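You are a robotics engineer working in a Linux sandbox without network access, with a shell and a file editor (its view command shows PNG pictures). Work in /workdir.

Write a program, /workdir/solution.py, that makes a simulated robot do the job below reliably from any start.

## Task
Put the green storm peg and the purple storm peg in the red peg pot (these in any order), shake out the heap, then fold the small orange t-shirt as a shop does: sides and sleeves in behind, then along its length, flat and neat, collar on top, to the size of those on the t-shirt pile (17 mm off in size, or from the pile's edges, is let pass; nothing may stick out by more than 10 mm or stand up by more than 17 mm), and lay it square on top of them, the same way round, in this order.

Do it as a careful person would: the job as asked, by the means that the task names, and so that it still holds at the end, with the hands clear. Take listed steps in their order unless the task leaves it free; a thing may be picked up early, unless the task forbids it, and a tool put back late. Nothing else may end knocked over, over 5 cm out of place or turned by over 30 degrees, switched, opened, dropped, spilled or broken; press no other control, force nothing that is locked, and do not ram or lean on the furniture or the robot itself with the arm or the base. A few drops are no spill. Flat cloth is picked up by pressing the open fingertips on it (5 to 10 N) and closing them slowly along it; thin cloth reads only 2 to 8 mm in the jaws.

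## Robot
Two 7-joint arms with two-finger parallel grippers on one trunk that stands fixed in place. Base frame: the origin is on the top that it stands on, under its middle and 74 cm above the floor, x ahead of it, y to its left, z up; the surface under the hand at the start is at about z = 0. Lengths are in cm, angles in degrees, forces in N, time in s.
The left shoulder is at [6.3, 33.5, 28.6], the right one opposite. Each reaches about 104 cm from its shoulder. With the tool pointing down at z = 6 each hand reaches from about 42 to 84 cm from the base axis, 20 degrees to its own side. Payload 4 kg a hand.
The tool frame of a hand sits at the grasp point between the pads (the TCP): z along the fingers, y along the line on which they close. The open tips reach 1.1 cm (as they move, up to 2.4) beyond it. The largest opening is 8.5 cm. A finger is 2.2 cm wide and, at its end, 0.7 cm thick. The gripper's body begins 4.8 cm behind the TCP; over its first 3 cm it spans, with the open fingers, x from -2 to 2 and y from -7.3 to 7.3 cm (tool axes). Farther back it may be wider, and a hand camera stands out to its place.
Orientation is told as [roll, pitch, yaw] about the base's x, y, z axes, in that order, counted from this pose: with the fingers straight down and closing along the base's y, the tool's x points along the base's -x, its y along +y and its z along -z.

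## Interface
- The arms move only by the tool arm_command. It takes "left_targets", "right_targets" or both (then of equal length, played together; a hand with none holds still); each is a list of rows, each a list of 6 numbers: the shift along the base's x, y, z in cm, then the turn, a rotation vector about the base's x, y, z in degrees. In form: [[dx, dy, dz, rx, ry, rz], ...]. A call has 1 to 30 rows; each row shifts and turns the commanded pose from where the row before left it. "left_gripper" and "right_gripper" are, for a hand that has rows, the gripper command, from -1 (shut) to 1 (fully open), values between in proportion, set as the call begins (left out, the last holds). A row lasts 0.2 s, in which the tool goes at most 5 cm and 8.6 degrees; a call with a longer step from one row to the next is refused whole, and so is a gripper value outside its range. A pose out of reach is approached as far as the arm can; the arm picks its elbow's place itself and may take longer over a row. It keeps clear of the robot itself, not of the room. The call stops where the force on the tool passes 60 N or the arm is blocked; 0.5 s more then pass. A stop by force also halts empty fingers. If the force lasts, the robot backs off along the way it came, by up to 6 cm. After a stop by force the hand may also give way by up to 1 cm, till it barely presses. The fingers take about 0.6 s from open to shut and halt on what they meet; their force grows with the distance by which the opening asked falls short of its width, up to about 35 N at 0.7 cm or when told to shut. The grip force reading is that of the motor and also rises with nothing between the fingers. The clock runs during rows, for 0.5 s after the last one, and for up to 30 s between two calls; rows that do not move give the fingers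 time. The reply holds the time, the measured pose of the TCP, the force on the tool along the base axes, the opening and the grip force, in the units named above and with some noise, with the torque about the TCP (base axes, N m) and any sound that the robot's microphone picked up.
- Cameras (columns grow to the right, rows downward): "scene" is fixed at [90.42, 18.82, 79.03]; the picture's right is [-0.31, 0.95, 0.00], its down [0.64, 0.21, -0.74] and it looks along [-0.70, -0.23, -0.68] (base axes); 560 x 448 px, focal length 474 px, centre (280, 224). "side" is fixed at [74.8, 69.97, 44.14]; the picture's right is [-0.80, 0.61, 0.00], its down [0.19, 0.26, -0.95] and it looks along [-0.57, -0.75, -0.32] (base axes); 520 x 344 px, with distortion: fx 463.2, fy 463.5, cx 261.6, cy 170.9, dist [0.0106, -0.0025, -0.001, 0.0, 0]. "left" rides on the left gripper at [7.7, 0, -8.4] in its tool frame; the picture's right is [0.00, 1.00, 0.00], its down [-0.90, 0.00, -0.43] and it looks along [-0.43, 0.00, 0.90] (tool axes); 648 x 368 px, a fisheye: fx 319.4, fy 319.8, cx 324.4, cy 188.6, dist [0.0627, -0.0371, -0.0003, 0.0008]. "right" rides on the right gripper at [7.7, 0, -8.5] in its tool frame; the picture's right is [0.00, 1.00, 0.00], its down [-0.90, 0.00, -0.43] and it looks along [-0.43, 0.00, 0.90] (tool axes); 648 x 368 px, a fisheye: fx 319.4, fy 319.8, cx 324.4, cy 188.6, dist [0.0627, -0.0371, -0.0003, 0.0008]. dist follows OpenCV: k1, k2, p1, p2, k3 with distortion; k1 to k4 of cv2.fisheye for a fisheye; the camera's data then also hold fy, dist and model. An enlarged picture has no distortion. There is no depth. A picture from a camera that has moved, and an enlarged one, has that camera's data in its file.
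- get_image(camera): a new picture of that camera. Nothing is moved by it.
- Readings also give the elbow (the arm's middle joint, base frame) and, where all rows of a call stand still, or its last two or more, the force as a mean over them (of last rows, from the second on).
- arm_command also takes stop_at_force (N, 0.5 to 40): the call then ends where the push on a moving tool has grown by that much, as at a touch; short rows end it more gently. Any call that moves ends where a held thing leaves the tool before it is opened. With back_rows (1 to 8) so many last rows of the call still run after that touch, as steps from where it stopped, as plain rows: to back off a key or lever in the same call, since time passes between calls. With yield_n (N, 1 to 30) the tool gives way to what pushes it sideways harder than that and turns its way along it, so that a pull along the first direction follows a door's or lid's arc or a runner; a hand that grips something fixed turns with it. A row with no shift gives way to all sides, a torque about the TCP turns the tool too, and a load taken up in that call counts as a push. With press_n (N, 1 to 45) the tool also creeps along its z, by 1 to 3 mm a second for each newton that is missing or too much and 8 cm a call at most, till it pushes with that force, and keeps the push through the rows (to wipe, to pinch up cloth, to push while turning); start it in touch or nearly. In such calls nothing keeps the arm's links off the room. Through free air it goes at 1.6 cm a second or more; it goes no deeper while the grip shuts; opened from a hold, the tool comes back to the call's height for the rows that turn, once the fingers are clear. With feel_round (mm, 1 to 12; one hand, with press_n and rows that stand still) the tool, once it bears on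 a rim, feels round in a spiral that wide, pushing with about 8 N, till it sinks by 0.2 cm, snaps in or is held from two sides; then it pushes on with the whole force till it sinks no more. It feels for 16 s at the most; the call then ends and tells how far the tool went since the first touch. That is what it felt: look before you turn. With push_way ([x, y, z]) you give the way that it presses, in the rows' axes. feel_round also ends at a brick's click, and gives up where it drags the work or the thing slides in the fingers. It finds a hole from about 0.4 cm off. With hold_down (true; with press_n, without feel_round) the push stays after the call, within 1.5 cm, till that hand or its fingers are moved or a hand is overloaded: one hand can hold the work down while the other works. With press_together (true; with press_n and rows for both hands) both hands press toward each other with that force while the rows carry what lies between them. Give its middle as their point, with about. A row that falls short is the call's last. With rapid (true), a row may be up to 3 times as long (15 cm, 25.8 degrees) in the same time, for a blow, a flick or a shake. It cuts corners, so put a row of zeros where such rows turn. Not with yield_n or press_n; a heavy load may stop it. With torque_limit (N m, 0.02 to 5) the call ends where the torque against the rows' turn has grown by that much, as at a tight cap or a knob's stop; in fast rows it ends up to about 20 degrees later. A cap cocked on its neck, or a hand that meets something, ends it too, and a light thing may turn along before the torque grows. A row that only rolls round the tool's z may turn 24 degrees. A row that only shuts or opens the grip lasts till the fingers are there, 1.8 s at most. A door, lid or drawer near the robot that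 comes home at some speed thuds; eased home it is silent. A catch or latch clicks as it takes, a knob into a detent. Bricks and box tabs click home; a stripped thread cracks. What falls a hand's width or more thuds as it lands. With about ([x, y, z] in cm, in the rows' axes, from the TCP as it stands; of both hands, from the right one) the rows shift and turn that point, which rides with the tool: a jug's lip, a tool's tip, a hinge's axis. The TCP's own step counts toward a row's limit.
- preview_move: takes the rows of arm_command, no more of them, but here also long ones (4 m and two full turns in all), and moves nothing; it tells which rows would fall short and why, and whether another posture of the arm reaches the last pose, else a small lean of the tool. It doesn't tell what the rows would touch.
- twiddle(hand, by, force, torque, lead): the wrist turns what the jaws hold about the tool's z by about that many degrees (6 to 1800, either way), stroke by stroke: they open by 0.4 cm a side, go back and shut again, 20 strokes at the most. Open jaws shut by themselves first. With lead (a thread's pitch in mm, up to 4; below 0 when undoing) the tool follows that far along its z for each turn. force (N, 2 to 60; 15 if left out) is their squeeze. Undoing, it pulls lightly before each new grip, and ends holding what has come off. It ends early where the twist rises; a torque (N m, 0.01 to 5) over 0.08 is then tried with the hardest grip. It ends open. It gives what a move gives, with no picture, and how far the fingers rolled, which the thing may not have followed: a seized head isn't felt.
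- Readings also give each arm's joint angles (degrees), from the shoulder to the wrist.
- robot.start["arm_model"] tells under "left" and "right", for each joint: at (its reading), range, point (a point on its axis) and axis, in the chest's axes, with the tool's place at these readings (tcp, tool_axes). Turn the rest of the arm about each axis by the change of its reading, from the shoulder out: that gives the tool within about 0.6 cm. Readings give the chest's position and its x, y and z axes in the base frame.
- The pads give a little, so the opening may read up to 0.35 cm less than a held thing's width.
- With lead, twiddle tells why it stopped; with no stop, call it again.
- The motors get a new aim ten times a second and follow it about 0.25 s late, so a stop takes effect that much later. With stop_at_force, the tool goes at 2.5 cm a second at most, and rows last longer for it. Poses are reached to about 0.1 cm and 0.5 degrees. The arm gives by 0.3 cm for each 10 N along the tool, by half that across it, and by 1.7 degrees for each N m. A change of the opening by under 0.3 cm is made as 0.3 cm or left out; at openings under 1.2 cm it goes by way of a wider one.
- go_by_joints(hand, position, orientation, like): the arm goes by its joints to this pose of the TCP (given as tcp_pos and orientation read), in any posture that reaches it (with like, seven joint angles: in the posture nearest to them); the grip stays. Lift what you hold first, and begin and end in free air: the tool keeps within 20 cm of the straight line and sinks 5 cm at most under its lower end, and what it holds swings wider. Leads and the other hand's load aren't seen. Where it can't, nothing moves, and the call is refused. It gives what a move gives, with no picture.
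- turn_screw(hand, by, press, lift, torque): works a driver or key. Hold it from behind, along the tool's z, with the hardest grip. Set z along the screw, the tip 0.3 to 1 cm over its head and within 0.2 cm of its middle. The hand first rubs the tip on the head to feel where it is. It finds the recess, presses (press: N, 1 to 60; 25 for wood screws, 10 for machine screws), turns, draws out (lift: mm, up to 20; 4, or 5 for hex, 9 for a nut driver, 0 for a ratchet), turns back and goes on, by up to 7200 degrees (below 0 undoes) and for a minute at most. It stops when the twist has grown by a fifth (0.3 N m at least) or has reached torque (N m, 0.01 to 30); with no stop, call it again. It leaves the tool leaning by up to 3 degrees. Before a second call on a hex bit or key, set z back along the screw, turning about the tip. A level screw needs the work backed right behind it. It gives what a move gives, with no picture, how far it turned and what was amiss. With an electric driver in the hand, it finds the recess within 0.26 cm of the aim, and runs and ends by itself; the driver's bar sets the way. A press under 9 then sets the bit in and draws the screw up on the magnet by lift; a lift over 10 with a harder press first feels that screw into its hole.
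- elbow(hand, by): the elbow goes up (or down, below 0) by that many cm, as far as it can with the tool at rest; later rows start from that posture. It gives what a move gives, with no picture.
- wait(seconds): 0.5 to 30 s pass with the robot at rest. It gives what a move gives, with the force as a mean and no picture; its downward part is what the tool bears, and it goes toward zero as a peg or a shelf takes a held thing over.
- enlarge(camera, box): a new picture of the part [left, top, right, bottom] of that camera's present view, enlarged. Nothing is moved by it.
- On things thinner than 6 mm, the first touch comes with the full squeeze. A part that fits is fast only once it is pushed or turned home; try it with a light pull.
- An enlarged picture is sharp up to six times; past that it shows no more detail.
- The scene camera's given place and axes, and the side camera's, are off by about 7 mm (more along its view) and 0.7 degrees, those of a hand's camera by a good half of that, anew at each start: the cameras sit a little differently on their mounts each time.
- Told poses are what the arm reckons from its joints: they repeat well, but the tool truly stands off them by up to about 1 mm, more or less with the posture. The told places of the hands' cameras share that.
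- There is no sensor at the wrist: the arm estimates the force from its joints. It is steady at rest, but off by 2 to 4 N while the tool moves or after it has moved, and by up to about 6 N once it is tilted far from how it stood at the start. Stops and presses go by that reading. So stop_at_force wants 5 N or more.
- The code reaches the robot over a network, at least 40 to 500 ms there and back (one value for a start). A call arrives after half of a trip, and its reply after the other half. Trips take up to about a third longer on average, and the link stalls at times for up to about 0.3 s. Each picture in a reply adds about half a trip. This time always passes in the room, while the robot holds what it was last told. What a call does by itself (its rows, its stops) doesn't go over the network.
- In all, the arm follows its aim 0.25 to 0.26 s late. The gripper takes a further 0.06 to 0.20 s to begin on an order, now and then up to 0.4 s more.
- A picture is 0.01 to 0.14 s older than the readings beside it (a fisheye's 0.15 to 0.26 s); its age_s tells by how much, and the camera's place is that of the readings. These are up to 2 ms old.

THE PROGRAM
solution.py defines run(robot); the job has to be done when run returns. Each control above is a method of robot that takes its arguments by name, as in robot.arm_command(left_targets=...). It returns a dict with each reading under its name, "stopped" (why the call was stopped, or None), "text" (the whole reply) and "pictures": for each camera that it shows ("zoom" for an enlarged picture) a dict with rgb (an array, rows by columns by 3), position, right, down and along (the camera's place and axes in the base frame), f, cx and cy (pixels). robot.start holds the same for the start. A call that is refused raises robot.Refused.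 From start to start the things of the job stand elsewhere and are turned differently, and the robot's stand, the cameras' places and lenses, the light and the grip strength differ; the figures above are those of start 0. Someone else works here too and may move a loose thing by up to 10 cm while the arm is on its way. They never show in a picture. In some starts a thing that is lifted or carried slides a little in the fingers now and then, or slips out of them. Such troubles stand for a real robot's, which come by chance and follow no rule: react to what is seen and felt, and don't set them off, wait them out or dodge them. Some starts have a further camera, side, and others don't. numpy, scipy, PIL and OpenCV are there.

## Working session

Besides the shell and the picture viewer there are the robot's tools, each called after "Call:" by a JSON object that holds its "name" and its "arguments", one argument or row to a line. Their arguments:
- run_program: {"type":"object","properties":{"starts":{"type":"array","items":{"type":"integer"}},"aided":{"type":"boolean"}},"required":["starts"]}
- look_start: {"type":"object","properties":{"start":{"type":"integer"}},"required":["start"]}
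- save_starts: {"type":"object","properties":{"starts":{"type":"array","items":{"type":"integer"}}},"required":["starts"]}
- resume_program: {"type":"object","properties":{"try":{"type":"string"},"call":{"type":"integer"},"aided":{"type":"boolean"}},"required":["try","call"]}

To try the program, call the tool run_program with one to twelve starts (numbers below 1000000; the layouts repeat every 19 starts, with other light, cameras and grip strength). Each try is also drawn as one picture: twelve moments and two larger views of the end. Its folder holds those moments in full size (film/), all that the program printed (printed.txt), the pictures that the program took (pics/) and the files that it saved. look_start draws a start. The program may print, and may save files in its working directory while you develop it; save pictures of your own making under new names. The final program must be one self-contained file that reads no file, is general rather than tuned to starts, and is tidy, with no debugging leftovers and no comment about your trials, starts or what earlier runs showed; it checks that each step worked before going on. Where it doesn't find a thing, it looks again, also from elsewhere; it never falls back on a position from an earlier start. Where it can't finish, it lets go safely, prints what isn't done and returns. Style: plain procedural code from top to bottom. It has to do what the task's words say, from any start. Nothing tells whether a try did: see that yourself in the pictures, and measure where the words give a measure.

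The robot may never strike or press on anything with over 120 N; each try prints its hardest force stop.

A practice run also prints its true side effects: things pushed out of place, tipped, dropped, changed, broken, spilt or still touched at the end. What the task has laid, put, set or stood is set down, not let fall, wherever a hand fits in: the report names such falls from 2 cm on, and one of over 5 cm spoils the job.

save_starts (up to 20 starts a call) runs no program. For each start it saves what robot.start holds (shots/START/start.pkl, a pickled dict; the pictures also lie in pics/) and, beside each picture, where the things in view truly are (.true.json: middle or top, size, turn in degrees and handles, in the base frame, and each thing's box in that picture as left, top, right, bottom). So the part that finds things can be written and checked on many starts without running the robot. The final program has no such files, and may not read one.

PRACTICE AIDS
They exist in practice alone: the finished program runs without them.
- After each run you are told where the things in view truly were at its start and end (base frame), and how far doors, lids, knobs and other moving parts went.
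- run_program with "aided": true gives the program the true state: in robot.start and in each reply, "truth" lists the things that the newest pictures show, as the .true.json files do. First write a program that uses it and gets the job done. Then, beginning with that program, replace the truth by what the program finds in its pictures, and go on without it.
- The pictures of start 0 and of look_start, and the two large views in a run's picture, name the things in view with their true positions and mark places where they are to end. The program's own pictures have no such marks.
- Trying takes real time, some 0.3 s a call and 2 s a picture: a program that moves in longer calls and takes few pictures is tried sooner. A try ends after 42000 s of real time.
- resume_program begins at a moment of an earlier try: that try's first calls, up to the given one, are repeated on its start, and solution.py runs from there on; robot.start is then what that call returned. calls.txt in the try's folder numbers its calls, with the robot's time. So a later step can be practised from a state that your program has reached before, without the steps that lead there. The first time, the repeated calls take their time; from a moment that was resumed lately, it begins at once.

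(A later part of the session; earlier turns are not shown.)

```bash
cd /workdir/dev; cat p4_cloth.py
```

```text
# ---------------------------------------------------------------- handling cloth

def holds_cloth(hand):
    return 0.05 < readings[hand + "_grip_width"] < 2.3


def find_room(robot):
    """Note how far the table is bare between the tray and the pile."""
    take_stock(robot, ("pile", "pot"))
    pile, heading, length, width = table["pile"]
    table["left"] = pile.imag - (abs(heading.imag) * length + abs(heading.real) * width) / 2
    table["right"] = find_tray_side(picture(robot, "right"), table["pot"])
    table["mid"] = (table["left"] + table["right"]) / 2


def bare(points, margin):
    return ((points.imag > table["right"] + margin - 2) & (points.imag < table["left"] - margin)
            & (points.real > 11) & (points.real < table["edge"] - 0.5) & (abs(points - table["pot"]) > POT_RADIUS + margin + 1.5))


def look(robot, y):
    glance(robot, {"right": pose(table["edge"] - 26 + 1j * y, 48, 180, 14), "left": pose(46 + 1j * (y + 38), 42, 180)})
    return picture(robot, "right")


def come_down(robot, places, width, force=7):
    """Bring the fingertips to press on these places."""
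    places = {h: within_reach(h, p) for h, p in places.items()}
    places = {h: raised(p, 0.7 + 1.2 * np.sin(np.radians(abs(spot(p[4:]))))) for h, p in places.items()}
    glance(robot, {h: raised(p, 13) for h, p in places.items()}, width)
    move(robot, {h: [raised(p, 4), p] for h, p in places.items()}, step=[4.5, 2])
    if not arrived(places, 2):
        raise Setback("a place on the shirt is out of reach")
    for _ in range(4):
        grip(robot, places, width, 4, press_n=force)
        if all(readings[h + "_wrist_force"][2] > 0.6 * force for h in places):
            return


def pinch(robot, places, width, force=7):
    for wider in (0, 1.5):
        come_down(robot, places, width + wider, force)
        grip(robot, places, 0, 2, press_n=force)
        places = {h: p for h, p in places.items() if not holds_cloth(h)}
        if not places:
            return
        print("missed", *places)
    raise Setback("a pinch missed the cloth")


def carry(robot, ways, holding=None, **options):
    if not move(robot, ways, **options) or not all(holds_cloth(h) for h in holding or ways):
        raise Setback("the cloth was lost or held up on the way")


def carry_both(robot, stations, **options):
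    carry(robot, {h: [station[h] for station in stations] for h in stations[0]}, **options)


def clear(hand, z=20):
    return raised(pose_of(hand), max(0, z - pose_of(hand)[2]))


def lift(robot, hands, z):
    """Raise empty hands; the call may end early where the fingers leave the cloth."""
    for _ in range(3):
        if all(pose_of(h)[2] > z - 1 for h in hands) or move(robot, {h: [clear(h, z)] for h in hands}, step=3):
            return


def release(robot, hands, width=3.5, wipe=0j, away=0j):
    """Open the jaws, brush out the pleat that they held, and rise."""
    here = {h: pose_of(h) for h in hands}
    move(robot, {h: [p, p, p, p + pose(wipe, 0, 0), p + pose(wipe + away, 5, 0), p + pose(wipe + away, 12, 0)] for h, p in here.items()},
         {h: width for h in hands}, step=[1, 1, 1, 1.5, 2.5, 4.4])
    lift(robot, hands, min(p[2] for p in here.values()) + 12)


def aside(hand):
    return pose(46 + 1j * (table["mid"] + 42 * SIDE[hand]), 36, 180)


def put_back(robot):
    """Bring cloth that is still held to the middle of the table, and let go of it."""
    holding = [h for h in HANDS if holds_cloth(h)]
    if holding and max(pose_of(h)[2] for h in holding) > 4:
        ends = {h: pose(table["edge"] - 22 + 1j * (table["mid"] + 9 * SIDE[h]), 5, pose_of(h)[3]) for h in holding}
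        for h in set(HANDS) - set(holding):
            move(robot, {h: [clear(h), aside(h)]}, {h: OPEN})
        move(robot, {h: [clear(h), raised(p, 45), p] for h, p in ends.items()})
    low = [h for h in HANDS if pose_of(h)[2] < 12]
    if low:
        release(robot, low)


def drag(robot, pulls):
    """Slide the cloth over the table under pressed fingertips; each hand has a start and an end."""
    yaws = {h: np.clip(180, *(easy_yaw(h, a) + np.array([-60, 60]))) for h, (a, _) in pulls.items()}
    come_down(robot, {h: pose(a, 0, yaws[h]) for h, (a, _) in pulls.items()}, 2)
    move(robot, {h: [pose_of(h) + pose(b - a, 0, 0)] for h, (a, b) in pulls.items()}, step=2, press_n=7)
    lift(robot, pulls, 12)


def fetch(robot):
    """Bring the shirt to the bare middle of the table, if it lies on the pile or elsewhere."""
    pile = table["pile"][0]
    glance(robot, {"left": pose(pile - 6 - 6j, 46, 180, 12), "right": aside("right")})
    cam = picture(robot, "left")
    z = PILE_TOP + 1.5 if area(coloured(from_above(cam, PILE_TOP + 1.5), ORANGE) & around(pile, 12)) > 100 else 1
    mask = find_cloth(cam, z)
    if bare(GRID[mask], 0).mean() < 0.7:
        point = GRID.flat[ndimage.distance_transform_edt(mask & around(0, np.inf) & ~around(table["pot"], POT_RADIUS + 2)).argmax()]
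        hand = "left" if point.imag > table["mid"] else "right"
        glance(robot, {OTHER[hand]: aside(OTHER[hand])})
        pinch(robot, {hand: pose(point, z + 1, easy_yaw(hand, point))}, 4)
        carry(robot, {hand: [clear(hand, 45)]}, step=3)
        put_back(robot)


# ---------------------------------------------------------------- shaking out

def inward(mask, point):
    return unit(GRID[mask & (abs(GRID - point) < 5)].mean() - point)


def take_tip(robot, hand, mask, score):
    """Pinch the cloth where its border scores best; gives the place, and the yaw that turns the cloth toward the other hand."""
    border = outline(mask)
    tip = border[(score(border) - 100 * ~bare(border, 3)).argmax()]
    way = inward(mask, tip)
    yaw = yaws_for(hand, [tip], [way])[0]
    pinch(robot, {hand: pose(tip + 1.2 * way, 0, yaw)}, 4)
    yaw += np.angle(-1j * SIDE[hand] / way, deg=True)
    return tip, np.clip(yaw, 45 - 25 * SIDE[hand], 315 - 25 * SIDE[hand])


def shake_out(robot, hand, mask, score, rounds):
    """Hang the shirt from one tip after another, each the farthest from the last, till it is held by a sleeve and a hem corner."""
    x, mid, yaws = table["edge"] - 17, table["mid"], {}

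    def over(hand, out, z, lean, x=x):
        return pose(x + 1j * (mid + SIDE[hand] * out), z, yaws[hand], -1j * SIDE[hand] * lean)

    glance(robot, {OTHER[hand]: aside(OTHER[hand])})
    _, yaws[hand] = take_tip(robot, hand, mask, score)
    for _ in range(rounds):
        other, side = OTHER[hand], SIDE[hand]
        if other in yaws:
            carry(robot, {hand: [over(hand, 12, 34, 25)], other: [over(other, 15, 24, 25)]}, [hand])
        top = over(hand, -18, 58, 40)
        carry(robot, {hand: [raised(pose_of(hand), 0.5), raised(pose_of(hand), 1), over(hand, 0, 50, 30), top],
                      other: [pose_of(other), pose_of(other), aside(other), aside(other)]}, [hand], widths={other: OPEN})
        carry(robot, {hand: [raised(top, -12), top, raised(top, -12), top, top, top]}, step=14, rapid=True)
        held = over(hand, 32, 22, 35)
        carry(robot, {hand: [raised(top, -7), held], other: [aside(other), pose(x + 2 + 1j * (mid - 12 * side), 38, 180, 6)]}, [hand], step=4)
        tip, yaws[other] = take_tip(robot, other, find_cloth(picture(robot, other)), lambda p: abs(p - spot(held)) * ((held[1] - p.imag) * side > 0))
        hand = other

    def stretched(beyond, z, span, lean):
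        return {h: over(h, span / 2 + 1.5 * SIDE[h], z, lean, table["edge"] + beyond) for h in HANDS}

    carry_both(robot, [stretched(-9, 35, min(abs(tip - spot(held)), 37), 25)])
    move(robot, {h: [p] for h, p in stretched(-9, 35, 55, 25).items()}, step=0.5, stop_at_force=6)
    span = (pose_of("left") - pose_of("right"))[1] - 1
    narrow = min(span, table["left"] - table["right"] - 8)
    print("span", span, abs(tip - spot(held)))
    snap(robot, x + 8 + 1j * mid, 80, 22)
    carry_both(robot, [stretched(3, 35, span, 20), stretched(3, 14, span, 20), stretched(-12, 7, narrow, 5), stretched(-33.5, 2, narrow, -8)], step=3.5)
    release(robot, HANDS)


def lay_out(robot, mask, before):
    """Lift the shirt by its top edge and lay it down with the collar over the table's edge; gives the hands that took a sleeve."""
    border = outline(mask)
    neck, heading, misfit = find_neck(border)
    print("neck", border[neck], np.angle(heading, deg=True), misfit)
    if misfit > 17 or heading.real < 0.2:
        raise Setback("the shirt's neck does not show")
    places, yaws, bites = {}, {}, {}
    for h in HANDS:
        steps = (neck + SIDE[h] * np.arange(66)) % len(border)
        edge, inwards = border[steps], 1j * course(border)[steps]
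        slope = np.angle(-inwards / heading, deg=True) * SIDE[h]
        tip = 36 + np.append(slope[36:] > 85, True).argmax()
        whole = tip > 52 and abs(slope[30:50] - 32).max() < 25  # a sleeve that is folded or twisted has to hang free
        k = 44 if whole or (tip > 48 and h not in before) else 30
        free = np.flatnonzero(bare(edge + 1.5 * inwards, 3)[:k + 1])
        if not free.size or free[-1] < 20:
            raise Setback("the shirt lies too near to other things")
        k = free[-1]
        way = unit(inwards[k - 3:k + 3].sum())
        pair = yaws_for(h, [edge[k], 40 + 1j * (table["mid"] + 20 * SIDE[h])], [way, -turn(25 * SIDE[h])], [table["pile"][0]])
        places[h], yaws[h], bites[h] = pose(edge[k] + 1.3 * way, 0, pair[0]), pair[1], SHIRT[k]
        print(h, "tip", tip, "dev", abs(slope[30:50] - 32).max(), "k", k, edge[k], np.angle(way, deg=True), pair)
    pinch(robot, places, 4)
    y, end = lane(), table["edge"] + 0.5

    def hung(x, z, lean, lying=0):
        ahead = {h: b.real + 8.2 for h, b in bites.items()}
        return {h: pose(x + lying * ahead[h] + 1j * (y + SIDE[h] * (b.imag - 1.5)), z + (1 - lying) * ahead[h], yaws[h], -1j * SIDE[h] * lean)
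                for h, b in bites.items()}

    carry(robot, {h: [raised(pose_of(h), 10), hung(34, 44, 20)[h]] for h in HANDS})
    carry_both(robot, [hung(24, 42, 20), hung(34, 46, 20), hung(24, 42, 20), hung(24, 42, 20)], step=11, rapid=True)
    carry_both(robot, [hung(end - 35, 40, 15), hung(end - 35, 37, 15), hung(end - 3, 4.5, 0, 1), hung(end, 1.5, 0, 1)], step=3.5)
    release(robot, HANDS)
    return [h for h in HANDS if bites[h].imag > 17]


def lane():
    """Where the open shirt has room, as near as may be straight ahead of the robot."""
    spare = max(0, (table["left"] - table["right"]) / 2 - 26)
    return np.clip(0, table["mid"] - spare, table["mid"] + spare)


def home():
    """Where the middle of the shirt's top edge is to lie."""
    return max(table["edge"] - 0.5, 11.5 + LENGTH) + 1j * lane()


def corner_of(border, way):
    return border[(border / way).real.argmax()]


def sided(point, side):
    return point.real + 1j * side * point.imag


def pull_straight(robot, mask):
    border = outline(mask)
    pulls = {}
    for h in HANDS:
        inside = 3 - 3j * SIDE[h]
        pulls[h] = corner_of(border, -1 + 0.6j * SIDE[h]) + inside, home() + sided(HEM_CORNER, SIDE[h]) + inside + 0.6j * SIDE[h]
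    drag(robot, pulls)


def spread(robot):
    """Get the shirt to lie flat on its front, collar away from the robot; gives its border, origin and heading."""
    hand, way = "right", None
    for attempt in range(4):
        try:
            mask = find_cloth(look(robot, table["mid"]))
            middle = GRID[mask].mean()
            score = (lambda p: abs(p - middle)) if way is None else (lambda p, way=way: (p / unit(way)).real)
            first, hand = hand, OTHER[hand]
            way = (0.5 + 1j * SIDE[hand], 1 + 0.2j * SIDE[hand], -1 + 0.6j * SIDE[hand])[attempt % 3]
            shake_out(robot, first, mask, score, 3)
            mask = find_cloth(look(robot, table["mid"]))
            sleeves = HANDS
            for _ in range(4):
                sleeves = lay_out(robot, mask, sleeves)
                pull_straight(robot, find_cloth(look(robot, lane())))
                cam = look(robot, lane())
                mask = find_cloth(cam)
                if shows_print(cam, mask):
                    way = -1 - 0.6j * SIDE[hand]
                    raise Setback("the shirt lies on its back")
                border = outline(mask)
                origin, heading, miss = fit(SHIRT, border, border.mean() - SHIRT.mean(), 1)
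                print("fit", origin, np.angle(heading, deg=True), "area", area(mask), "miss", np.percentile(miss, [50, 80, 95, 100]))
                if area(mask) > 1400 and np.percentile(miss, 95) < 1.8:
                    return border, origin, heading
        except Setback as trouble:
            print("Trying again:", trouble)
            put_back(robot)
    raise Setback("the shirt would not lie flat")


# ---------------------------------------------------------------- folding

def fold_over(robot, ends, height, rise, wipe, tilts):
    """Carry what the hands hold in an arc to these ends; a tilted hand lays it down flatter."""
    ways = {}
    for h, end in ends.items():
        start, tilt = pose_of(h), tilts.get(h, 0)
        line = end - spot(start)
        ways[h] = [pose(spot(start) + line * (1 - np.cos(np.pi * t)) / 2, start[2] + (height + tilt / 60) * t + (1 + rise * abs(line) / 2) * np.sin(np.pi * t),
                        start[3], spot(start[4:]) * (1 - t) - tilt * t * unit(line)) for t in np.linspace(0, 1, 7)[1:]]
    carry(robot, ways, step=3)
    release(robot, ends, 3, wipe * unit(line), 2 * unit(line))
    for h in tilts:
        move(robot, {h: [clear(h) * [1, 1, 1, 1, 0, 0]]})


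def fold_side(robot, hand, border, origin, heading, creases, tilts):
    """Fold the hand's side of the shirt onto its back, along a line this far from the middle at the sleeve and at the hem."""
    side = SIDE[hand]
    own = sided((border - origin) / heading, side)
    bites = {hand: own[abs(own - (0.65 * SLEEVE_TOP + 0.35 * SLEEVE_LOW)).argmin()] - 0.9j, OTHER[hand]: corner_of(own, -1 + 1j) + 1.3 - 0.7j}
    print("bites", *bites.values(), creases)
    points = {h: origin + heading * sided(b, side) for h, b in bites.items()}
    pinch(robot, {h: pose(p, 0, yaws_for(h, [p], [1j * heading], [table["pile"][0]])[0]) for h, p in points.items()}, 3)
    ends = {h: b.conjugate() + 2j * crease + slack for (h, b), crease, slack in zip(bites.items(), creases, (2.3j - 0.7, 1.6j))}
    fold_over(robot, {h: origin + heading * sided(end, side) for h, end in ends.items()}, 1.2, 0.6, 2.5, tilts)


def side_line(border, origin, heading, side):
    """How far from the middle the shirt's side runs, at the sleeve and at the hem."""
    own = (border - origin) / heading
    own = own[(own.imag * side > 4) & (own.real < -6) & (own.real > 3 - LENGTH)]
    print("side", side, np.array([(own.imag * side)[abs(own.real - x).argmin()] for x in (-6, -12, -18, -24, -30, -36, -40)]))
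    return np.polyval(np.polyfit(own.real, own.imag * side, 1), [-15, 1.5 - LENGTH])


def fold_sides(robot, border, origin, heading):
    width = table["pile"][3] - 0.9
    half = (border - origin) / heading
    half = half[half.imag > -4]
    fold_side(robot, "right", border, origin, heading, width / 2 - np.array([0.5, 0.3]), {})
    if origin.imag > 3:
        starts = {"left": origin + heading * (-37 - 1j), "right": origin + heading * (-9 - 6j)}
        drag(robot, {h: (p, (p - origin) / heading + origin.real) for h, p in starts.items()})
        origin, heading = origin.real + 0j, 1
    border = outline(find_cloth(look(robot, origin.imag), 0.5))
    origin, heading, miss = fit(half, border, origin, heading)
    print("fit", origin, np.angle(heading, deg=True), "miss", np.percentile(miss, [50, 80, 95, 100]))
    fold_side(robot, "left", border, origin, heading, np.clip(width - side_line(border, origin, heading, -1), 7.5, 10.5), {"left": 35})
    return origin.imag


def find_bundle(cam, z):
    """Middle, direction, length and width of the folded shirt, which points away from the robot."""
    middle, heading, length, width = box(outline(find_cloth(cam, z)))
    if abs(heading.real) < 0.7:
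        heading, length, width = heading * 1j, width, length
    return middle, heading * np.sign(heading.real), length, width


def ends_at(own, y):
    """Where a line along the folded shirt, this far from its middle, enters and leaves it."""
    line = own[abs(own.imag - y) < 0.6].real
    if not line.size:
        raise Setback("the folded shirt is out of shape")
    return np.array([line.min(), line.max()])


def fold_hem(robot, y):
    """Lay the hem a little short of the shoulders; gives the length from shoulder to hem on each side."""
    cam = look(robot, y)
    middle, heading, length, width = find_bundle(cam, 0.7)
    origin, border = middle + heading * length / 2, outline(find_cloth(cam, 0.5))
    left, right = side_line(border, origin, heading, 1), side_line(border, origin, heading, -1)
    own = (border - origin) / heading
    bites = {h: ends_at(own, y)[0] + 1.2 + 1j * y for h, y in (("left", left[1] - 2.6), ("right", 2.6 - right[1]))}
    lengths = {h: np.ptp(ends_at(own, GRIP_LINE * SIDE[h])) for h in HANDS}
    print("strip", left, right, "length", length, width, *bites.values(), *lengths.values())
    pinch(robot, {h: pose(origin + heading * b, 0.3, 180 + np.angle(heading, deg=True) + 70 * SIDE[h]) for h, b in bites.items()}, 4)
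    shift = ((left[0] - right[0]) - (left[1] - right[1])) / 2
    ends = {h: origin + heading * (-V["hem"] + sum(bites.values()).real / 2 - b.conjugate() + 1j * shift) for h, b in bites.items()}
    fold_over(robot, ends, 2.0, 0.75, 2, {})
    return lengths


# ---------------------------------------------------------------- onto the pile

GRIP_LINE = 7.1


def find_hem(heights, side):
    """How far from the bundle's middle the hem's edge makes a step in its heights, on one side."""
    x, y = PATCH[:, 0].real, PATCH[0].imag * side
    steps = ndimage.gaussian_filter1d(np.clip(heights[:, (y > 1.5) & (y < 6)], 0.4, 2).mean(1), 0.4 * FINE, order=1)
    return x[np.where((x > 3) & (x < 10), steps, 0).argmin()]


def lay_on_pile(robot, y, lengths):
    """Take the bundle up by its shoulders and hem together, and lay it over on to its other face."""
    take_stock(robot, ("pile",))
    pile, collar, size, breadth = table["pile"]
    cam = look(robot, y)
    middle, heading, length, width = find_bundle(cam, 1.0)
    print("folded", middle, np.angle(heading, deg=True), length, width, "pile", table["pile"][0], np.angle(table["pile"][1], deg=True), *table["pile"][2:])
    if abs(length - size - 1) > 2.5 or abs(width - breadth) > 2:
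        raise Setback("the folded shirt is not of the pile's size")
    own = (outline(find_cloth(cam, 0.4)) - middle) / heading
    shoulders = {h: ends_at(own, GRIP_LINE * SIDE[h])[1] for h in HANDS}
    heights, _ = relief(close_ups(robot, "right", middle, heading, 2, 180), middle + heading * PATCH, 0)
    # The inner finger gathers the hem, and the outer one the shoulder that lies under it.
    inner = {h: find_hem(heights, SIDE[h]) - V["take"] for h in HANDS}
    bite = np.clip(np.mean([shoulders[h] - V["outer"] - inner[h] for h in HANDS]), 5, 7.5)
    bites = {h: inner[h] + bite / 2 for h in HANDS}
    print("ends", *shoulders.values(), "hem", *[v + V["take"] for v in inner.values()], "by lengths", *[2 * ends_at(own, GRIP_LINE * SIDE[h])[0] + lengths[h] - shoulders[h] for h in HANDS], "bite", bite, *bites.values())
    hang = np.mean([lengths[h] - (shoulders[h] - bites[h]) - V["take"] for h in HANDS]) / 2 - 1
    start = np.mean(list(bites.values()))

    def held(point, z, way, lying, lean=0):
        return {h: pose(point + way * (lying * (bites[h] - start) + 1j * GRIP_LINE * SIDE[h]), z + (1 - abs(lying)) * (bites[h] - start),
                        270 + np.angle(way, deg=True), (lean + 15j * (h == "right")) * way) for h in HANDS}

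    glance(robot, {"right": pose(36 - 12j, 30, 250), "left": pose(36 + 16j, 30, 230)})
    point, over = middle + heading * start, PILE_TOP + hang + 6
    pinch(robot, held(point, 0.6, heading, 1, -V["tilt"]), bite, V["force"])
    carry_both(robot, [held(point - 3 * heading, 9, heading, 0.8), held(point - 12 * heading, hang, heading, 0.3), held(point - 12 * heading, over, heading, 0)], step=3)
    snap(robot, point - 12 * heading, 40, 20)
    end = pile + collar * (hang - size / 2 + V["past"])
    far = end - collar * (hang + V["early"])
    lean = np.clip(1.8 * ((end + collar * (6 + 1j * GRIP_LINE)).real - 21), -20, V["lean"])  # keeps the right wrist off the left arm
    print("hang", hang, "end", end, "lean", lean)
    carry_both(robot, [held(far, over, -collar, 0), held(far, over - 5, -collar, 0)], step=3)
    carry_both(robot, [held(end - 10 * collar, PILE_TOP + 12.5, -collar, -0.5), held(end - 3 * collar, PILE_TOP + 5, -collar, -0.9, lean / 2),
                       held(end, PILE_TOP + V["low"], -collar, -1, lean)], step=2)
    release(robot, HANDS, 3, V["brush"] * collar, 2 * collar)
    move(robot, {h: [raised(pose_of(h), 10) + pose(-8 * collar, 0, 0)] for h in HANDS})
    glance(robot, {"right": pose(44, 35, 230)})


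FINE = 10  # pixels per cm in close views
PATCH = (np.arange(-17 * FINE, 17 * FINE)[:, None] + 1j * np.arange(-15 * FINE, 15 * FINE)) / FINE


def close_ups(robot, hand, point, heading, z, yaw):
    """Two enlarged pictures of a place, from above two opposite corners."""
    cams = []
    for shift in (heading * (4 + 4j), heading * (-4 - 4j)):
        glance(robot, {hand: pose(point + 4.5 * turn(yaw) + shift, z + 33, yaw, -14 * turn(yaw) - 1.7 * shift)})
        cams.append(remounted(robot.enlarge(camera=hand, box=[209, 3, 439, 233])["pictures"]["zoom"], mounts[hand]))
    return cams


def relief(cams, points, base):
    """The height over the base at these points, as the level at which two pictures agree best, and how well they do."""
    grains = []
    for cam in cams:
        grey = np.log(cam["rgb"].astype(np.float32).sum(-1) + 20)
        scale = cam["f"] / (cam["position"][2] - base)
        grain = cv2.GaussianBlur(grey, (0, 0), 0.06 * scale) - cv2.GaussianBlur(grey, (0, 0), 0.3 * scale)
        grains.append(grain / np.sqrt(cv2.GaussianBlur(grain ** 2, (0, 0), 0.4 * scale) + 1e-6))
    levels, fits = np.arange(-0.5, 7.5, 0.1), []
    for z in levels:
        a, b = [cv2.remap(grain, *project(cam, points, base + z), cv2.INTER_LINEAR) for grain, cam in zip(grains, cams)]
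        fits.append(cv2.GaussianBlur(a * b, (0, 0), 0.5 * FINE))
    fits = ndimage.gaussian_filter1d(np.array(fits), 1, axis=0)
    return cv2.medianBlur(np.float32(levels[fits.argmax(0)]), 5), fits.max(0)


def inspect(robot):
    """In the pile's own axes: where the shirt is, where its print is, and its heights (0 where they are not sure)."""
    pile, collar = table["pile"][:2]
    cams, points = close_ups(robot, "left", pile, collar, PILE_TOP + 2, 290), pile + collar * PATCH
    cloth = [coloured(cv2.remap(cam["rgb"], *project(cam, points, PILE_TOP + 1.2), cv2.INTER_LINEAR), ORANGE) for cam in cams]
    shirt = ndimage.binary_opening(np.logical_and(*[ndimage.binary_fill_holes(mask) for mask in cloth]), iterations=2)
    heights, agreement = relief(cams, points, PILE_TOP)
    sure = ndimage.binary_erosion(ndimage.binary_closing(np.logical_and(*cloth), iterations=2), iterations=6) & (agreement > 0.35)
    smooth = ndimage.maximum_filter(heights, 3) - ndimage.minimum_filter(heights, 3) < 0.8
    return shirt, shirt & ~cloth[0], heights * ndimage.binary_opening(sure & smooth, iterations=3)


def faults_of(shirt, printed, heights):
    """What is amiss with the shirt on the pile, with some of the allowance kept back."""
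    length, width = table["pile"][2:]
    if shirt.sum() < 250 * FINE ** 2 or not heights.any():
        return ["the shirt is not on the pile"]
    x, y = PATCH[shirt].real, PATCH[shirt].imag
    beyond = np.array([x.max() - 0.4 - length / 2, -x.min() - length / 2, y.max() - width / 2, -y.min() - width / 2])
    _, heading, *_ = box(PATCH[shirt])
    skew = wrap(4 * np.angle(heading, deg=True)) / 4
    own = (PATCH[shirt] - complex(x.max() + x.min(), y.max() + y.min()) / 2) / turn(skew)

    def reaches(way, span):
        """How far the shirt reaches this way, for each cm along that edge."""
        along = own / way
        return np.array([along.real[abs(along.imag - at) < 0.5].max(initial=0) for at in span])

    edges = [reaches(way, np.arange(-reach, reach + 1)) for way, reach in ((1j, 9), (-1j, 9), (-1, 7))]
    tips, neck = reaches(1, np.arange(-7, 8)).max(), np.median(reaches(1, np.arange(-2, 3)))
    top, level = np.percentile(heights[heights > 0], [99.7, 50])
    print("JUDGE beyond", beyond, "size", beyond.reshape(2, 2).sum(1), "skew", skew, "out", np.array([e.max() - np.median(e) for e in edges]), "notch", tips - neck,
          "collar", reaches(1, np.arange(-9, 10, 1.5)), "top", top, level, "print", printed.sum() / FINE ** 2, PATCH[printed].mean() if printed.any() else 0)
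    checks = {"it is not of the pile's size": abs(beyond.reshape(2, 2).sum(1)).max() < 1.5,
              "it is not square on the pile": abs(beyond).max() < 1.5 and abs(skew) < 6,
              "something sticks out": max(edge.max() - np.median(edge) for edge in edges) < 0.9,
              "something stands up": top < min(level + 1.5, 3.7),
              "its front is not on top": printed.sum() > 10 * FINE ** 2}
    return [fault for fault, passed in checks.items() if not passed]


def press_flat(robot):
    """Press down what stands up on the shirt on the pile; gives what is then still amiss."""
    pile, collar, length, width = table["pile"]
    for presses in (5, 4, 3, 0):
        shirt, printed, heights = inspect(robot)
        faults = faults_of(shirt, printed, heights)
        top, level = np.percentile(heights[heights > 0], [99.7, 50]) if heights.any() else (0, 0)
        if not presses or top < min(level + 1.0, 3.2) or top > 6:
            return faults
        for _ in range(presses):
            peak = PATCH.flat[heights.argmax()]
            if heights.max() < min(level + 0.5, 2.9):
                break
            heights[abs(PATCH - peak) < 5] = 0
            place = np.clip(peak.real, 3.5 - length / 2, length / 2 - 3.5) + 1j * np.clip(peak.imag, 2 - width / 2, width / 2 - 2)
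            p = pose(pile + collar * place, PILE_TOP + 1.2, 270 + np.angle(-collar, deg=True))
            move(robot, {"left": [raised(p, 7), raised(p, 7), p]}, {"left": 3.5}, step=[4.4, 4.4, 2])
            grip(robot, ["left"], 3.5, 4, press_n=15)
            lift(robot, ["left"], PILE_TOP + 8)
```

Call:
{"name": "run_program", "arguments": {
  "starts": [573,578,570,582,596,598,603,594,618,610,624,626],
  "aided": true
}}

```text
start 573: the program ran to its end; ended at 385 s after 220 calls; force stops 0; side effects: none; picture: runs/019_start573/film.png
truly, at the start (base frame, cm): green storm peg middle [41.9, -29.6, 1.2], turned -98.0 degrees; red peg pot middle [26.1, -25.6, 3.4], turned 166.0 degrees; purple storm peg middle [36.1, -28.1, 1.2], turned -112.0 degrees; small orange t-shirt middle [29.2, 3.1, 3.0], its own corners (two of the hem, then the upper outer ends) [[30.0, -3.9, 0.2], [29.4, 1.6, 0.1], [39.4, 6.8, 0.1], [21.7, -2.8, 0.1]], the middle of its top edge [31.9, 11.8, 0.4], 20% lying open; peg tray middle [32.7, -27.3, 0.6], turned 76.0 degrees; folded yellow t-shirt middle [27.8, 48.0, 5.2], turned 93.0 degrees; folded green t-shirt middle [28.4, 47.9, 3.1], turned 95.0 degrees
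truly, at the end (base frame, cm): green storm peg middle [26.1, -26.0, 1.6], turned -161.0 degrees; red peg pot middle [26.1, -25.6, 3.4], turned 165.0 degrees; purple storm peg middle [26.2, -25.8, 3.2], turned -162.0 degrees; small orange t-shirt middle [28.1, 48.6, 7.3], its own corners (two of the hem, then the upper outer ends) [[18.8, 44.8, 7.2], [17.3, 52.3, 7.3], [27.6, 47.8, 6.7], [30.8, 49.7, 8.5]], the middle of its top edge [17.7, 47.1, 6.9], 27% lying open; folded yellow t-shirt middle [27.9, 48.5, 5.2], turned 92.0 degrees; folded green t-shirt middle [28.4, 48.0, 3.1], turned 94.0 degrees; folded blue t-shirt middle [27.0, 48.5, 1.0], turned 92.0 degrees

start 578: the program ran to its end; ended at 433 s after 214 calls; force stops 0; side effects: none; picture: runs/019_start578/film.png
truly, at the start (base frame, cm): green storm peg middle [39.0, -27.0, 1.2], turned -87.0 degrees; red peg pot middle [22.7, -26.0, 3.4], turned 177.0 degrees; purple storm peg middle [33.0, -26.7, 1.2], turned -101.0 degrees; small orange t-shirt middle [29.2, 3.1, 3.0], its own corners (two of the hem, then the upper outer ends) [[30.0, -3.9, 0.2], [29.4, 1.6, 0.1], [39.4, 6.8, 0.1], [21.7, -2.8, 0.1]], the middle of its top edge [31.9, 11.8, 0.4], 20% lying open; peg tray middle [29.5, -26.4, 0.6], turned 87.0 degrees
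truly, at the end (base frame, cm): green storm peg middle [22.8, -25.9, 1.6], turned -156.0 degrees; red peg pot middle [22.8, -26.0, 3.4], turned 176.0 degrees; purple storm peg middle [22.5, -25.9, 3.2], turned -156.0 degrees; small orange t-shirt middle [30.9, 53.0, 7.3], its own corners (two of the hem, then the upper outer ends) [[24.7, 45.1, 7.2], [20.6, 51.2, 7.1], [30.7, 50.1, 7.0], [28.7, 55.0, 7.4]], the middle of its top edge [22.4, 46.5, 7.0], 26% lying open; folded yellow t-shirt middle [30.5, 53.1, 5.2], turned 121.0 degrees; folded green t-shirt middle [31.0, 53.3, 3.1], turned 122.0 degrees; folded blue t-shirt middle [29.8, 53.7, 1.0], turned 119.0 degrees

start 570: the program ran to its end; ended at 920 s after 450 calls; force stops 0; side effects: none; picture: runs/019_start570/film.png
truly, at the start (base frame, cm): green storm peg middle [48.3, -31.7, 1.2], turned -92.0 degrees; red peg pot middle [32.2, -29.4, 3.4], turned 172.0 degrees; purple storm peg middle [42.4, -30.9, 1.2], turned -106.0 degrees; small orange t-shirt middle [36.8, -3.6, 3.0], its own corners (two of the hem, then the upper outer ends) [[36.0, 3.5, 0.2], [36.6, -2.0, 0.1], [26.6, -7.2, 0.1], [44.3, 2.4, 0.1]], the middle of its top edge [34.1, -12.2, 0.4], 20% lying open; peg tray middle [38.9, -30.4, 0.6], turned 82.0 degrees
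truly, at the end (base frame, cm): green storm peg middle [32.3, -30.1, 1.6], turned -172.0 degrees; red peg pot middle [32.2, -29.4, 3.4], turned 172.0 degrees; purple storm peg middle [32.3, -30.0, 3.2], turned -176.0 degrees; small orange t-shirt middle [34.5, 8.1, 0.5], its own corners (two of the hem, then the upper outer ends) [[56.8, -8.0, 1.0], [56.1, 23.4, 1.4], [23.7, 32.2, 1.2], [23.3, -16.3, 0.8]], the middle of its top edge [18.0, 7.9, 0.3], 93% lying open; folded yellow t-shirt middle [37.3, 47.1, 5.2], turned 85.0 degrees; folded green t-shirt middle [37.8, 46.8, 3.1], turned 86.0 degrees; folded blue t-shirt middle [36.8, 48.0, 1.0], turned 84.0 degrees

start 582: the program ran to its end; ended at 964 s after 485 calls; force stops 0; side effects: none; picture: runs/019_start582/film.png
truly, at the start (base frame, cm): green storm peg middle [46.5, -36.2, 1.2], turned -92.0 degrees; red peg pot middle [30.4, -34.0, 3.4], turned 172.0 degrees; purple storm peg middle [40.6, -35.4, 1.2], turned -106.0 degrees; small orange t-shirt middle [34.2, -6.9, 3.0], its own corners (two of the hem, then the upper outer ends) [[35.0, -13.9, 0.2], [34.4, -8.4, 0.1], [44.4, -3.2, 0.1], [26.7, -12.8, 0.1]], the middle of its top edge [36.9, 1.8, 0.4], 20% lying open; peg tray middle [37.1, -34.9, 0.6], turned 82.0 degrees
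truly, at the end (base frame, cm): green storm peg middle [31.0, -33.7, 1.6], turned -2.0 degrees; red peg pot middle [30.4, -34.0, 3.4], turned 172.0 degrees; purple storm peg middle [30.6, -34.4, 3.2], turned 174.0 degrees; small orange t-shirt middle [35.5, 40.6, 7.5], its own corners (two of the hem, then the upper outer ends) [[23.8, 39.7, 7.7], [27.3, 44.2, 7.8], [32.7, 37.5, 7.2], [36.3, 42.4, 7.4]], the middle of its top edge [25.8, 43.8, 7.7], 24% lying open; folded yellow t-shirt middle [35.5, 41.5, 5.2], turned 90.0 degrees; folded green t-shirt middle [36.1, 41.4, 3.1], turned 91.0 degrees; folded blue t-shirt middle [34.7, 42.1, 1.0], turned 90.0 degrees

start 596: the program ran to its end; ended at 1139 s after 537 calls; force stops 0; side effects: none; picture: runs/019_start596/film.png
truly, at the start (base frame, cm): green storm peg middle [41.1, -23.4, 1.2], turned -64.0 degrees; red peg pot middle [25.7, -28.9, 3.4], turned -160.0 degrees; purple storm peg middle [35.4, -25.4, 1.2], turned -78.0 degrees; small orange t-shirt middle [29.2, 3.1, 3.0], its own corners (two of the hem, then the upper outer ends) [[30.0, -3.9, 0.2], [29.4, 1.6, 0.1], [39.4, 6.8, 0.1], [21.7, -2.8, 0.1]], the middle of its top edge [31.9, 11.8, 0.4], 20% lying open; peg tray middle [32.1, -26.6, 0.6], turned 110.0 degrees
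truly, at the end (base frame, cm): green storm peg middle [24.8, -29.0, 1.6], turned 4.0 degrees; red peg pot middle [25.4, -29.4, 3.4], turned -169.0 degrees; purple storm peg middle [25.5, -31.0, 1.6], turned -177.0 degrees; small orange t-shirt middle [30.8, 49.4, 7.4], its own corners (two of the hem, then the upper outer ends) [[19.6, 45.5, 7.3], [20.9, 52.5, 7.5], [29.5, 44.4, 7.5], [30.9, 52.6, 7.3]], the middle of its top edge [21.0, 48.8, 6.9], 26% lying open; folded yellow t-shirt middle [30.5, 49.6, 5.2], turned 88.0 degrees; folded green t-shirt middle [31.1, 49.4, 3.1], turned 89.0 degrees; folded blue t-shirt middle [30.1, 50.3, 1.0], turned 86.0 degrees

start 598: the program ran to its end; ended at 992 s after 504 calls; force stops 0; side effects: none; picture: runs/019_start598/film.png
truly, at the start (base frame, cm): green storm peg middle [41.4, -28.4, 1.2], turned -91.0 degrees; red peg pot middle [25.2, -26.3, 3.4], turned 173.0 degrees; purple storm peg middle [35.4, -27.6, 1.2], turned -105.0 degrees; small orange t-shirt middle [29.2, 3.1, 3.0], its own corners (two of the hem, then the upper outer ends) [[30.0, -3.9, 0.2], [29.4, 1.6, 0.1], [39.4, 6.8, 0.1], [21.7, -2.8, 0.1]], the middle of its top edge [31.9, 11.8, 0.4], 20% lying open; peg tray middle [31.9, -27.2, 0.6], turned 83.0 degrees
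truly, at the end (base frame, cm): green storm peg middle [25.1, -26.2, 1.6], turned -162.0 degrees; red peg pot middle [25.2, -26.2, 3.4], turned 173.0 degrees; purple storm peg middle [25.1, -26.2, 3.2], turned -161.0 degrees; small orange t-shirt middle [24.7, 14.8, 0.6], its own corners (two of the hem, then the upper outer ends) [[19.1, -12.5, 0.2], [35.7, 6.4, 0.2], [19.3, 37.9, 0.4], [43.4, 6.8, 0.7]], the middle of its top edge [31.5, 30.1, 0.2], 57% lying open; folded yellow t-shirt middle [32.4, 51.2, 5.2], turned 120.0 degrees; folded green t-shirt middle [32.9, 51.3, 3.1], turned 121.0 degrees; folded blue t-shirt middle [31.7, 51.8, 1.0], turned 118.0 degrees; peg tray middle [31.9, -27.2, 0.6], turned 83.0 degrees

start 603: the program ran to its end; ended at 379 s after 211 calls; force stops 0; side effects: none; picture: runs/019_start603/film.png
truly, at the start (base frame, cm): green storm peg middle [42.5, -38.6, 1.2], turned -100.0 degrees; red peg pot middle [26.8, -34.0, 3.4], turned 164.0 degrees; purple storm peg middle [36.7, -36.9, 1.2], turned -114.0 degrees; small orange t-shirt middle [29.2, -6.9, 3.0], its own corners (two of the hem, then the upper outer ends) [[30.0, -13.9, 0.2], [29.4, -8.4, 0.1], [39.4, -3.2, 0.1], [21.7, -12.8, 0.1]], the middle of its top edge [31.9, 1.8, 0.4], 20% lying open; peg tray middle [33.4, -36.0, 0.6], turned 74.0 degrees
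truly, at the end (base frame, cm): green storm peg middle [27.2, -33.7, 1.6], turned -5.0 degrees; red peg pot middle [26.9, -33.7, 3.4], turned 164.0 degrees; purple storm peg middle [26.7, -33.7, 3.2], turned 179.0 degrees; small orange t-shirt middle [31.7, 41.6, 7.3], its own corners (two of the hem, then the upper outer ends) [[23.3, 39.6, 7.1], [22.2, 47.0, 7.0], [31.3, 39.8, 6.7], [31.6, 43.1, 7.1]], the middle of its top edge [20.5, 43.0, 6.4], 29% lying open; folded yellow t-shirt middle [31.2, 41.8, 5.2], turned 79.0 degrees; folded green t-shirt middle [31.7, 41.5, 3.1], turned 80.0 degrees; folded blue t-shirt middle [30.9, 43.0, 1.0], turned 78.0 degrees

start 594: the program ran to its end; ended at 711 s after 347 calls; force stops 0; side effects: none; picture: runs/019_start594/film.png
truly, at the start (base frame, cm): green storm peg middle [44.0, -26.4, 1.2], turned -91.0 degrees; red peg pot middle [27.8, -24.3, 3.4], turned 173.0 degrees; purple storm peg middle [38.0, -25.6, 1.2], turned -105.0 degrees; small orange t-shirt middle [34.2, -1.9, 3.0], its own corners (two of the hem, then the upper outer ends) [[35.0, -8.9, 0.2], [34.4, -3.4, 0.1], [44.4, 1.8, 0.1], [26.7, -7.8, 0.1]], the middle of its top edge [36.9, 6.8, 0.4], 20% lying open; peg tray middle [34.5, -25.2, 0.6], turned 83.0 degrees; folded yellow t-shirt middle [39.8, 42.4, 5.2], turned 94.0 degrees; folded green t-shirt middle [40.4, 42.4, 3.1], turned 95.0 degrees
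truly, at the end (base frame, cm): green storm peg middle [28.2, -24.3, 1.6], turned -159.0 degrees; red peg pot middle [27.7, -24.3, 3.4], turned 173.0 degrees; purple storm peg middle [28.1, -24.2, 3.2], turned -160.0 degrees; small orange t-shirt middle [43.0, 44.5, 8.0], its own corners (two of the hem, then the upper outer ends) [[41.1, 32.4, 0.4], [30.9, 46.3, 7.5], [43.4, 39.4, 9.0], [41.7, 46.1, 7.2]], the middle of its top edge [36.2, 49.3, 9.4], 26% lying open; folded yellow t-shirt middle [39.9, 42.4, 5.2], turned 94.0 degrees; folded green t-shirt middle [40.4, 42.4, 3.1], turned 95.0 degrees; folded blue t-shirt middle [39.1, 42.8, 1.0], turned 92.0 degrees

start 618: the program ran to its end; ended at 400 s after 228 calls; force stops 0; side effects: none; picture: runs/019_start618/film.png
truly, at the start (base frame, cm): green storm peg middle [38.3, -36.5, 1.2], turned -95.0 degrees; red peg pot middle [22.3, -33.4, 3.4], turned 169.0 degrees; purple storm peg middle [32.4, -35.4, 1.2], turned -109.0 degrees; small orange t-shirt middle [31.8, -8.6, 3.0], its own corners (two of the hem, then the upper outer ends) [[31.0, -1.5, 0.2], [31.6, -7.0, 0.1], [21.6, -12.2, 0.1], [39.3, -2.6, 0.1]], the middle of its top edge [29.1, -17.2, 0.4], 20% lying open; peg tray middle [29.0, -34.7, 0.6], turned 79.0 degrees
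truly, at the end (base frame, cm): green storm peg middle [22.5, -33.6, 1.6], turned -3.0 degrees; red peg pot middle [22.3, -33.4, 3.4], turned 169.0 degrees; purple storm peg middle [22.7, -33.1, 3.2], turned 180.0 degrees; small orange t-shirt middle [28.7, 45.8, 7.4], its own corners (two of the hem, then the upper outer ends) [[19.9, 41.2, 6.8], [18.2, 46.3, 7.1], [27.3, 41.5, 7.1], [27.3, 46.9, 7.1]], the middle of its top edge [19.3, 43.3, 6.8], 26% lying open; folded yellow t-shirt middle [28.2, 45.5, 5.2], turned 105.0 degrees; folded green t-shirt middle [28.9, 45.6, 3.1], turned 106.0 degrees; folded blue t-shirt middle [27.6, 45.5, 1.0], turned 104.0 degrees

start 610: the program ran to its end; ended at 408 s after 206 calls; force stops 0; side effects: none; picture: runs/019_start610/film.png
truly, at the start (base frame, cm): green storm peg middle [39.1, -28.3, 1.2], turned -96.0 degrees; red peg pot middle [23.2, -25.0, 3.4], turned 168.0 degrees; purple storm peg middle [33.2, -27.1, 1.2], turned -110.0 degrees; small orange t-shirt middle [29.2, 3.1, 3.0], its own corners (two of the hem, then the upper outer ends) [[30.0, -3.9, 0.2], [29.4, 1.6, 0.1], [39.4, 6.8, 0.1], [21.7, -2.8, 0.1]], the middle of its top edge [31.9, 11.8, 0.4], 20% lying open; peg tray middle [29.8, -26.4, 0.6], turned 78.0 degrees; folded yellow t-shirt middle [35.2, 49.3, 5.2], turned 69.0 degrees; folded green t-shirt middle [35.8, 49.0, 3.1], turned 70.0 degrees
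truly, at the end (base frame, cm): green storm peg middle [23.2, -25.2, 1.6], turned -156.0 degrees; red peg pot middle [23.3, -25.0, 3.4], turned 169.0 degrees; purple storm peg middle [23.5, -25.0, 3.2], turned -157.0 degrees; small orange t-shirt middle [35.3, 49.5, 7.4], its own corners (two of the hem, then the upper outer ends) [[25.1, 48.9, 7.1], [27.4, 54.5, 7.4], [34.0, 46.7, 7.0], [35.4, 52.6, 7.5]], the middle of its top edge [25.4, 53.4, 6.4], 27% lying open; folded yellow t-shirt middle [35.3, 49.4, 5.2], turned 69.0 degrees; folded green t-shirt middle [35.8, 49.0, 3.1], turned 70.0 degrees; folded blue t-shirt middle [35.2, 49.8, 1.0], turned 68.0 degrees

start 624: the program ran to its end; ended at 1134 s after 533 calls; force stops 0; side effects: none; picture: runs/019_start624/film.png
truly, at the start (base frame, cm): green storm peg middle [41.9, -25.1, 1.2], turned -78.0 degrees; red peg pot middle [25.7, -26.9, 3.4], turned -174.0 degrees; purple storm peg middle [35.9, -25.7, 1.2], turned -92.0 degrees; small orange t-shirt middle [31.8, 1.4, 3.0], its own corners (two of the hem, then the upper outer ends) [[31.0, 8.5, 0.2], [31.6, 3.0, 0.1], [21.6, -2.2, 0.1], [39.3, 7.4, 0.1]], the middle of its top edge [29.1, -7.2, 0.4], 20% lying open; peg tray middle [32.4, -26.1, 0.6], turned 96.0 degrees
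truly, at the end (base frame, cm): green storm peg middle [26.2, -26.8, 1.6], turned 19.0 degrees; red peg pot middle [25.5, -26.9, 3.4], turned -174.0 degrees; purple storm peg middle [25.9, -26.7, 3.2], turned -164.0 degrees; small orange t-shirt middle [33.8, 51.1, 7.4], its own corners (two of the hem, then the upper outer ends) [[25.0, 49.8, 7.3], [25.5, 53.8, 7.4], [34.6, 49.2, 6.7], [32.9, 54.3, 7.2]], the middle of its top edge [24.2, 51.0, 7.2], 26% lying open; folded yellow t-shirt middle [34.2, 51.1, 5.2], turned 96.0 degrees; folded green t-shirt middle [34.8, 51.0, 3.1], turned 97.0 degrees; folded blue t-shirt middle [33.4, 51.2, 1.0], turned 94.0 degrees

start 626: the program ran to its end; ended at 762 s after 372 calls; force stops 0; side effects: peg tray was pushed out of place; picture: runs/019_start626/film.png
truly, at the start (base frame, cm): green storm peg middle [44.8, -28.3, 1.2], turned -65.0 degrees; red peg pot middle [29.3, -33.6, 3.4], turned -161.0 degrees; purple storm peg middle [39.1, -30.3, 1.2], turned -79.0 degrees; small orange t-shirt middle [34.2, -6.9, 3.0], its own corners (two of the hem, then the upper outer ends) [[35.0, -13.9, 0.2], [34.4, -8.4, 0.1], [44.4, -3.2, 0.1], [26.7, -12.8, 0.1]], the middle of its top edge [36.9, 1.8, 0.4], 20% lying open; peg tray middle [35.8, -31.4, 0.6], turned 109.0 degrees
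truly, at the end (base frame, cm): green storm peg middle [24.2, -3.3, 1.6], turned -1.0 degrees; red peg pot middle [25.0, -3.7, 3.4], turned 169.0 degrees; purple storm peg middle [25.0, -5.3, 1.6], turned 1.0 degrees; small orange t-shirt middle [38.5, 16.8, 1.7], its own corners (two of the hem, then the upper outer ends) [[34.1, 3.8, 0.4], [39.1, 4.2, 0.9], [46.9, 29.2, 0.2], [40.2, 21.7, 1.1]], the middle of its top edge [24.9, 24.7, 2.9], 37% lying open; folded yellow t-shirt middle [40.4, 37.8, 5.2], turned 101.0 degrees; folded green t-shirt middle [41.0, 37.6, 3.1], turned 102.0 degrees
```

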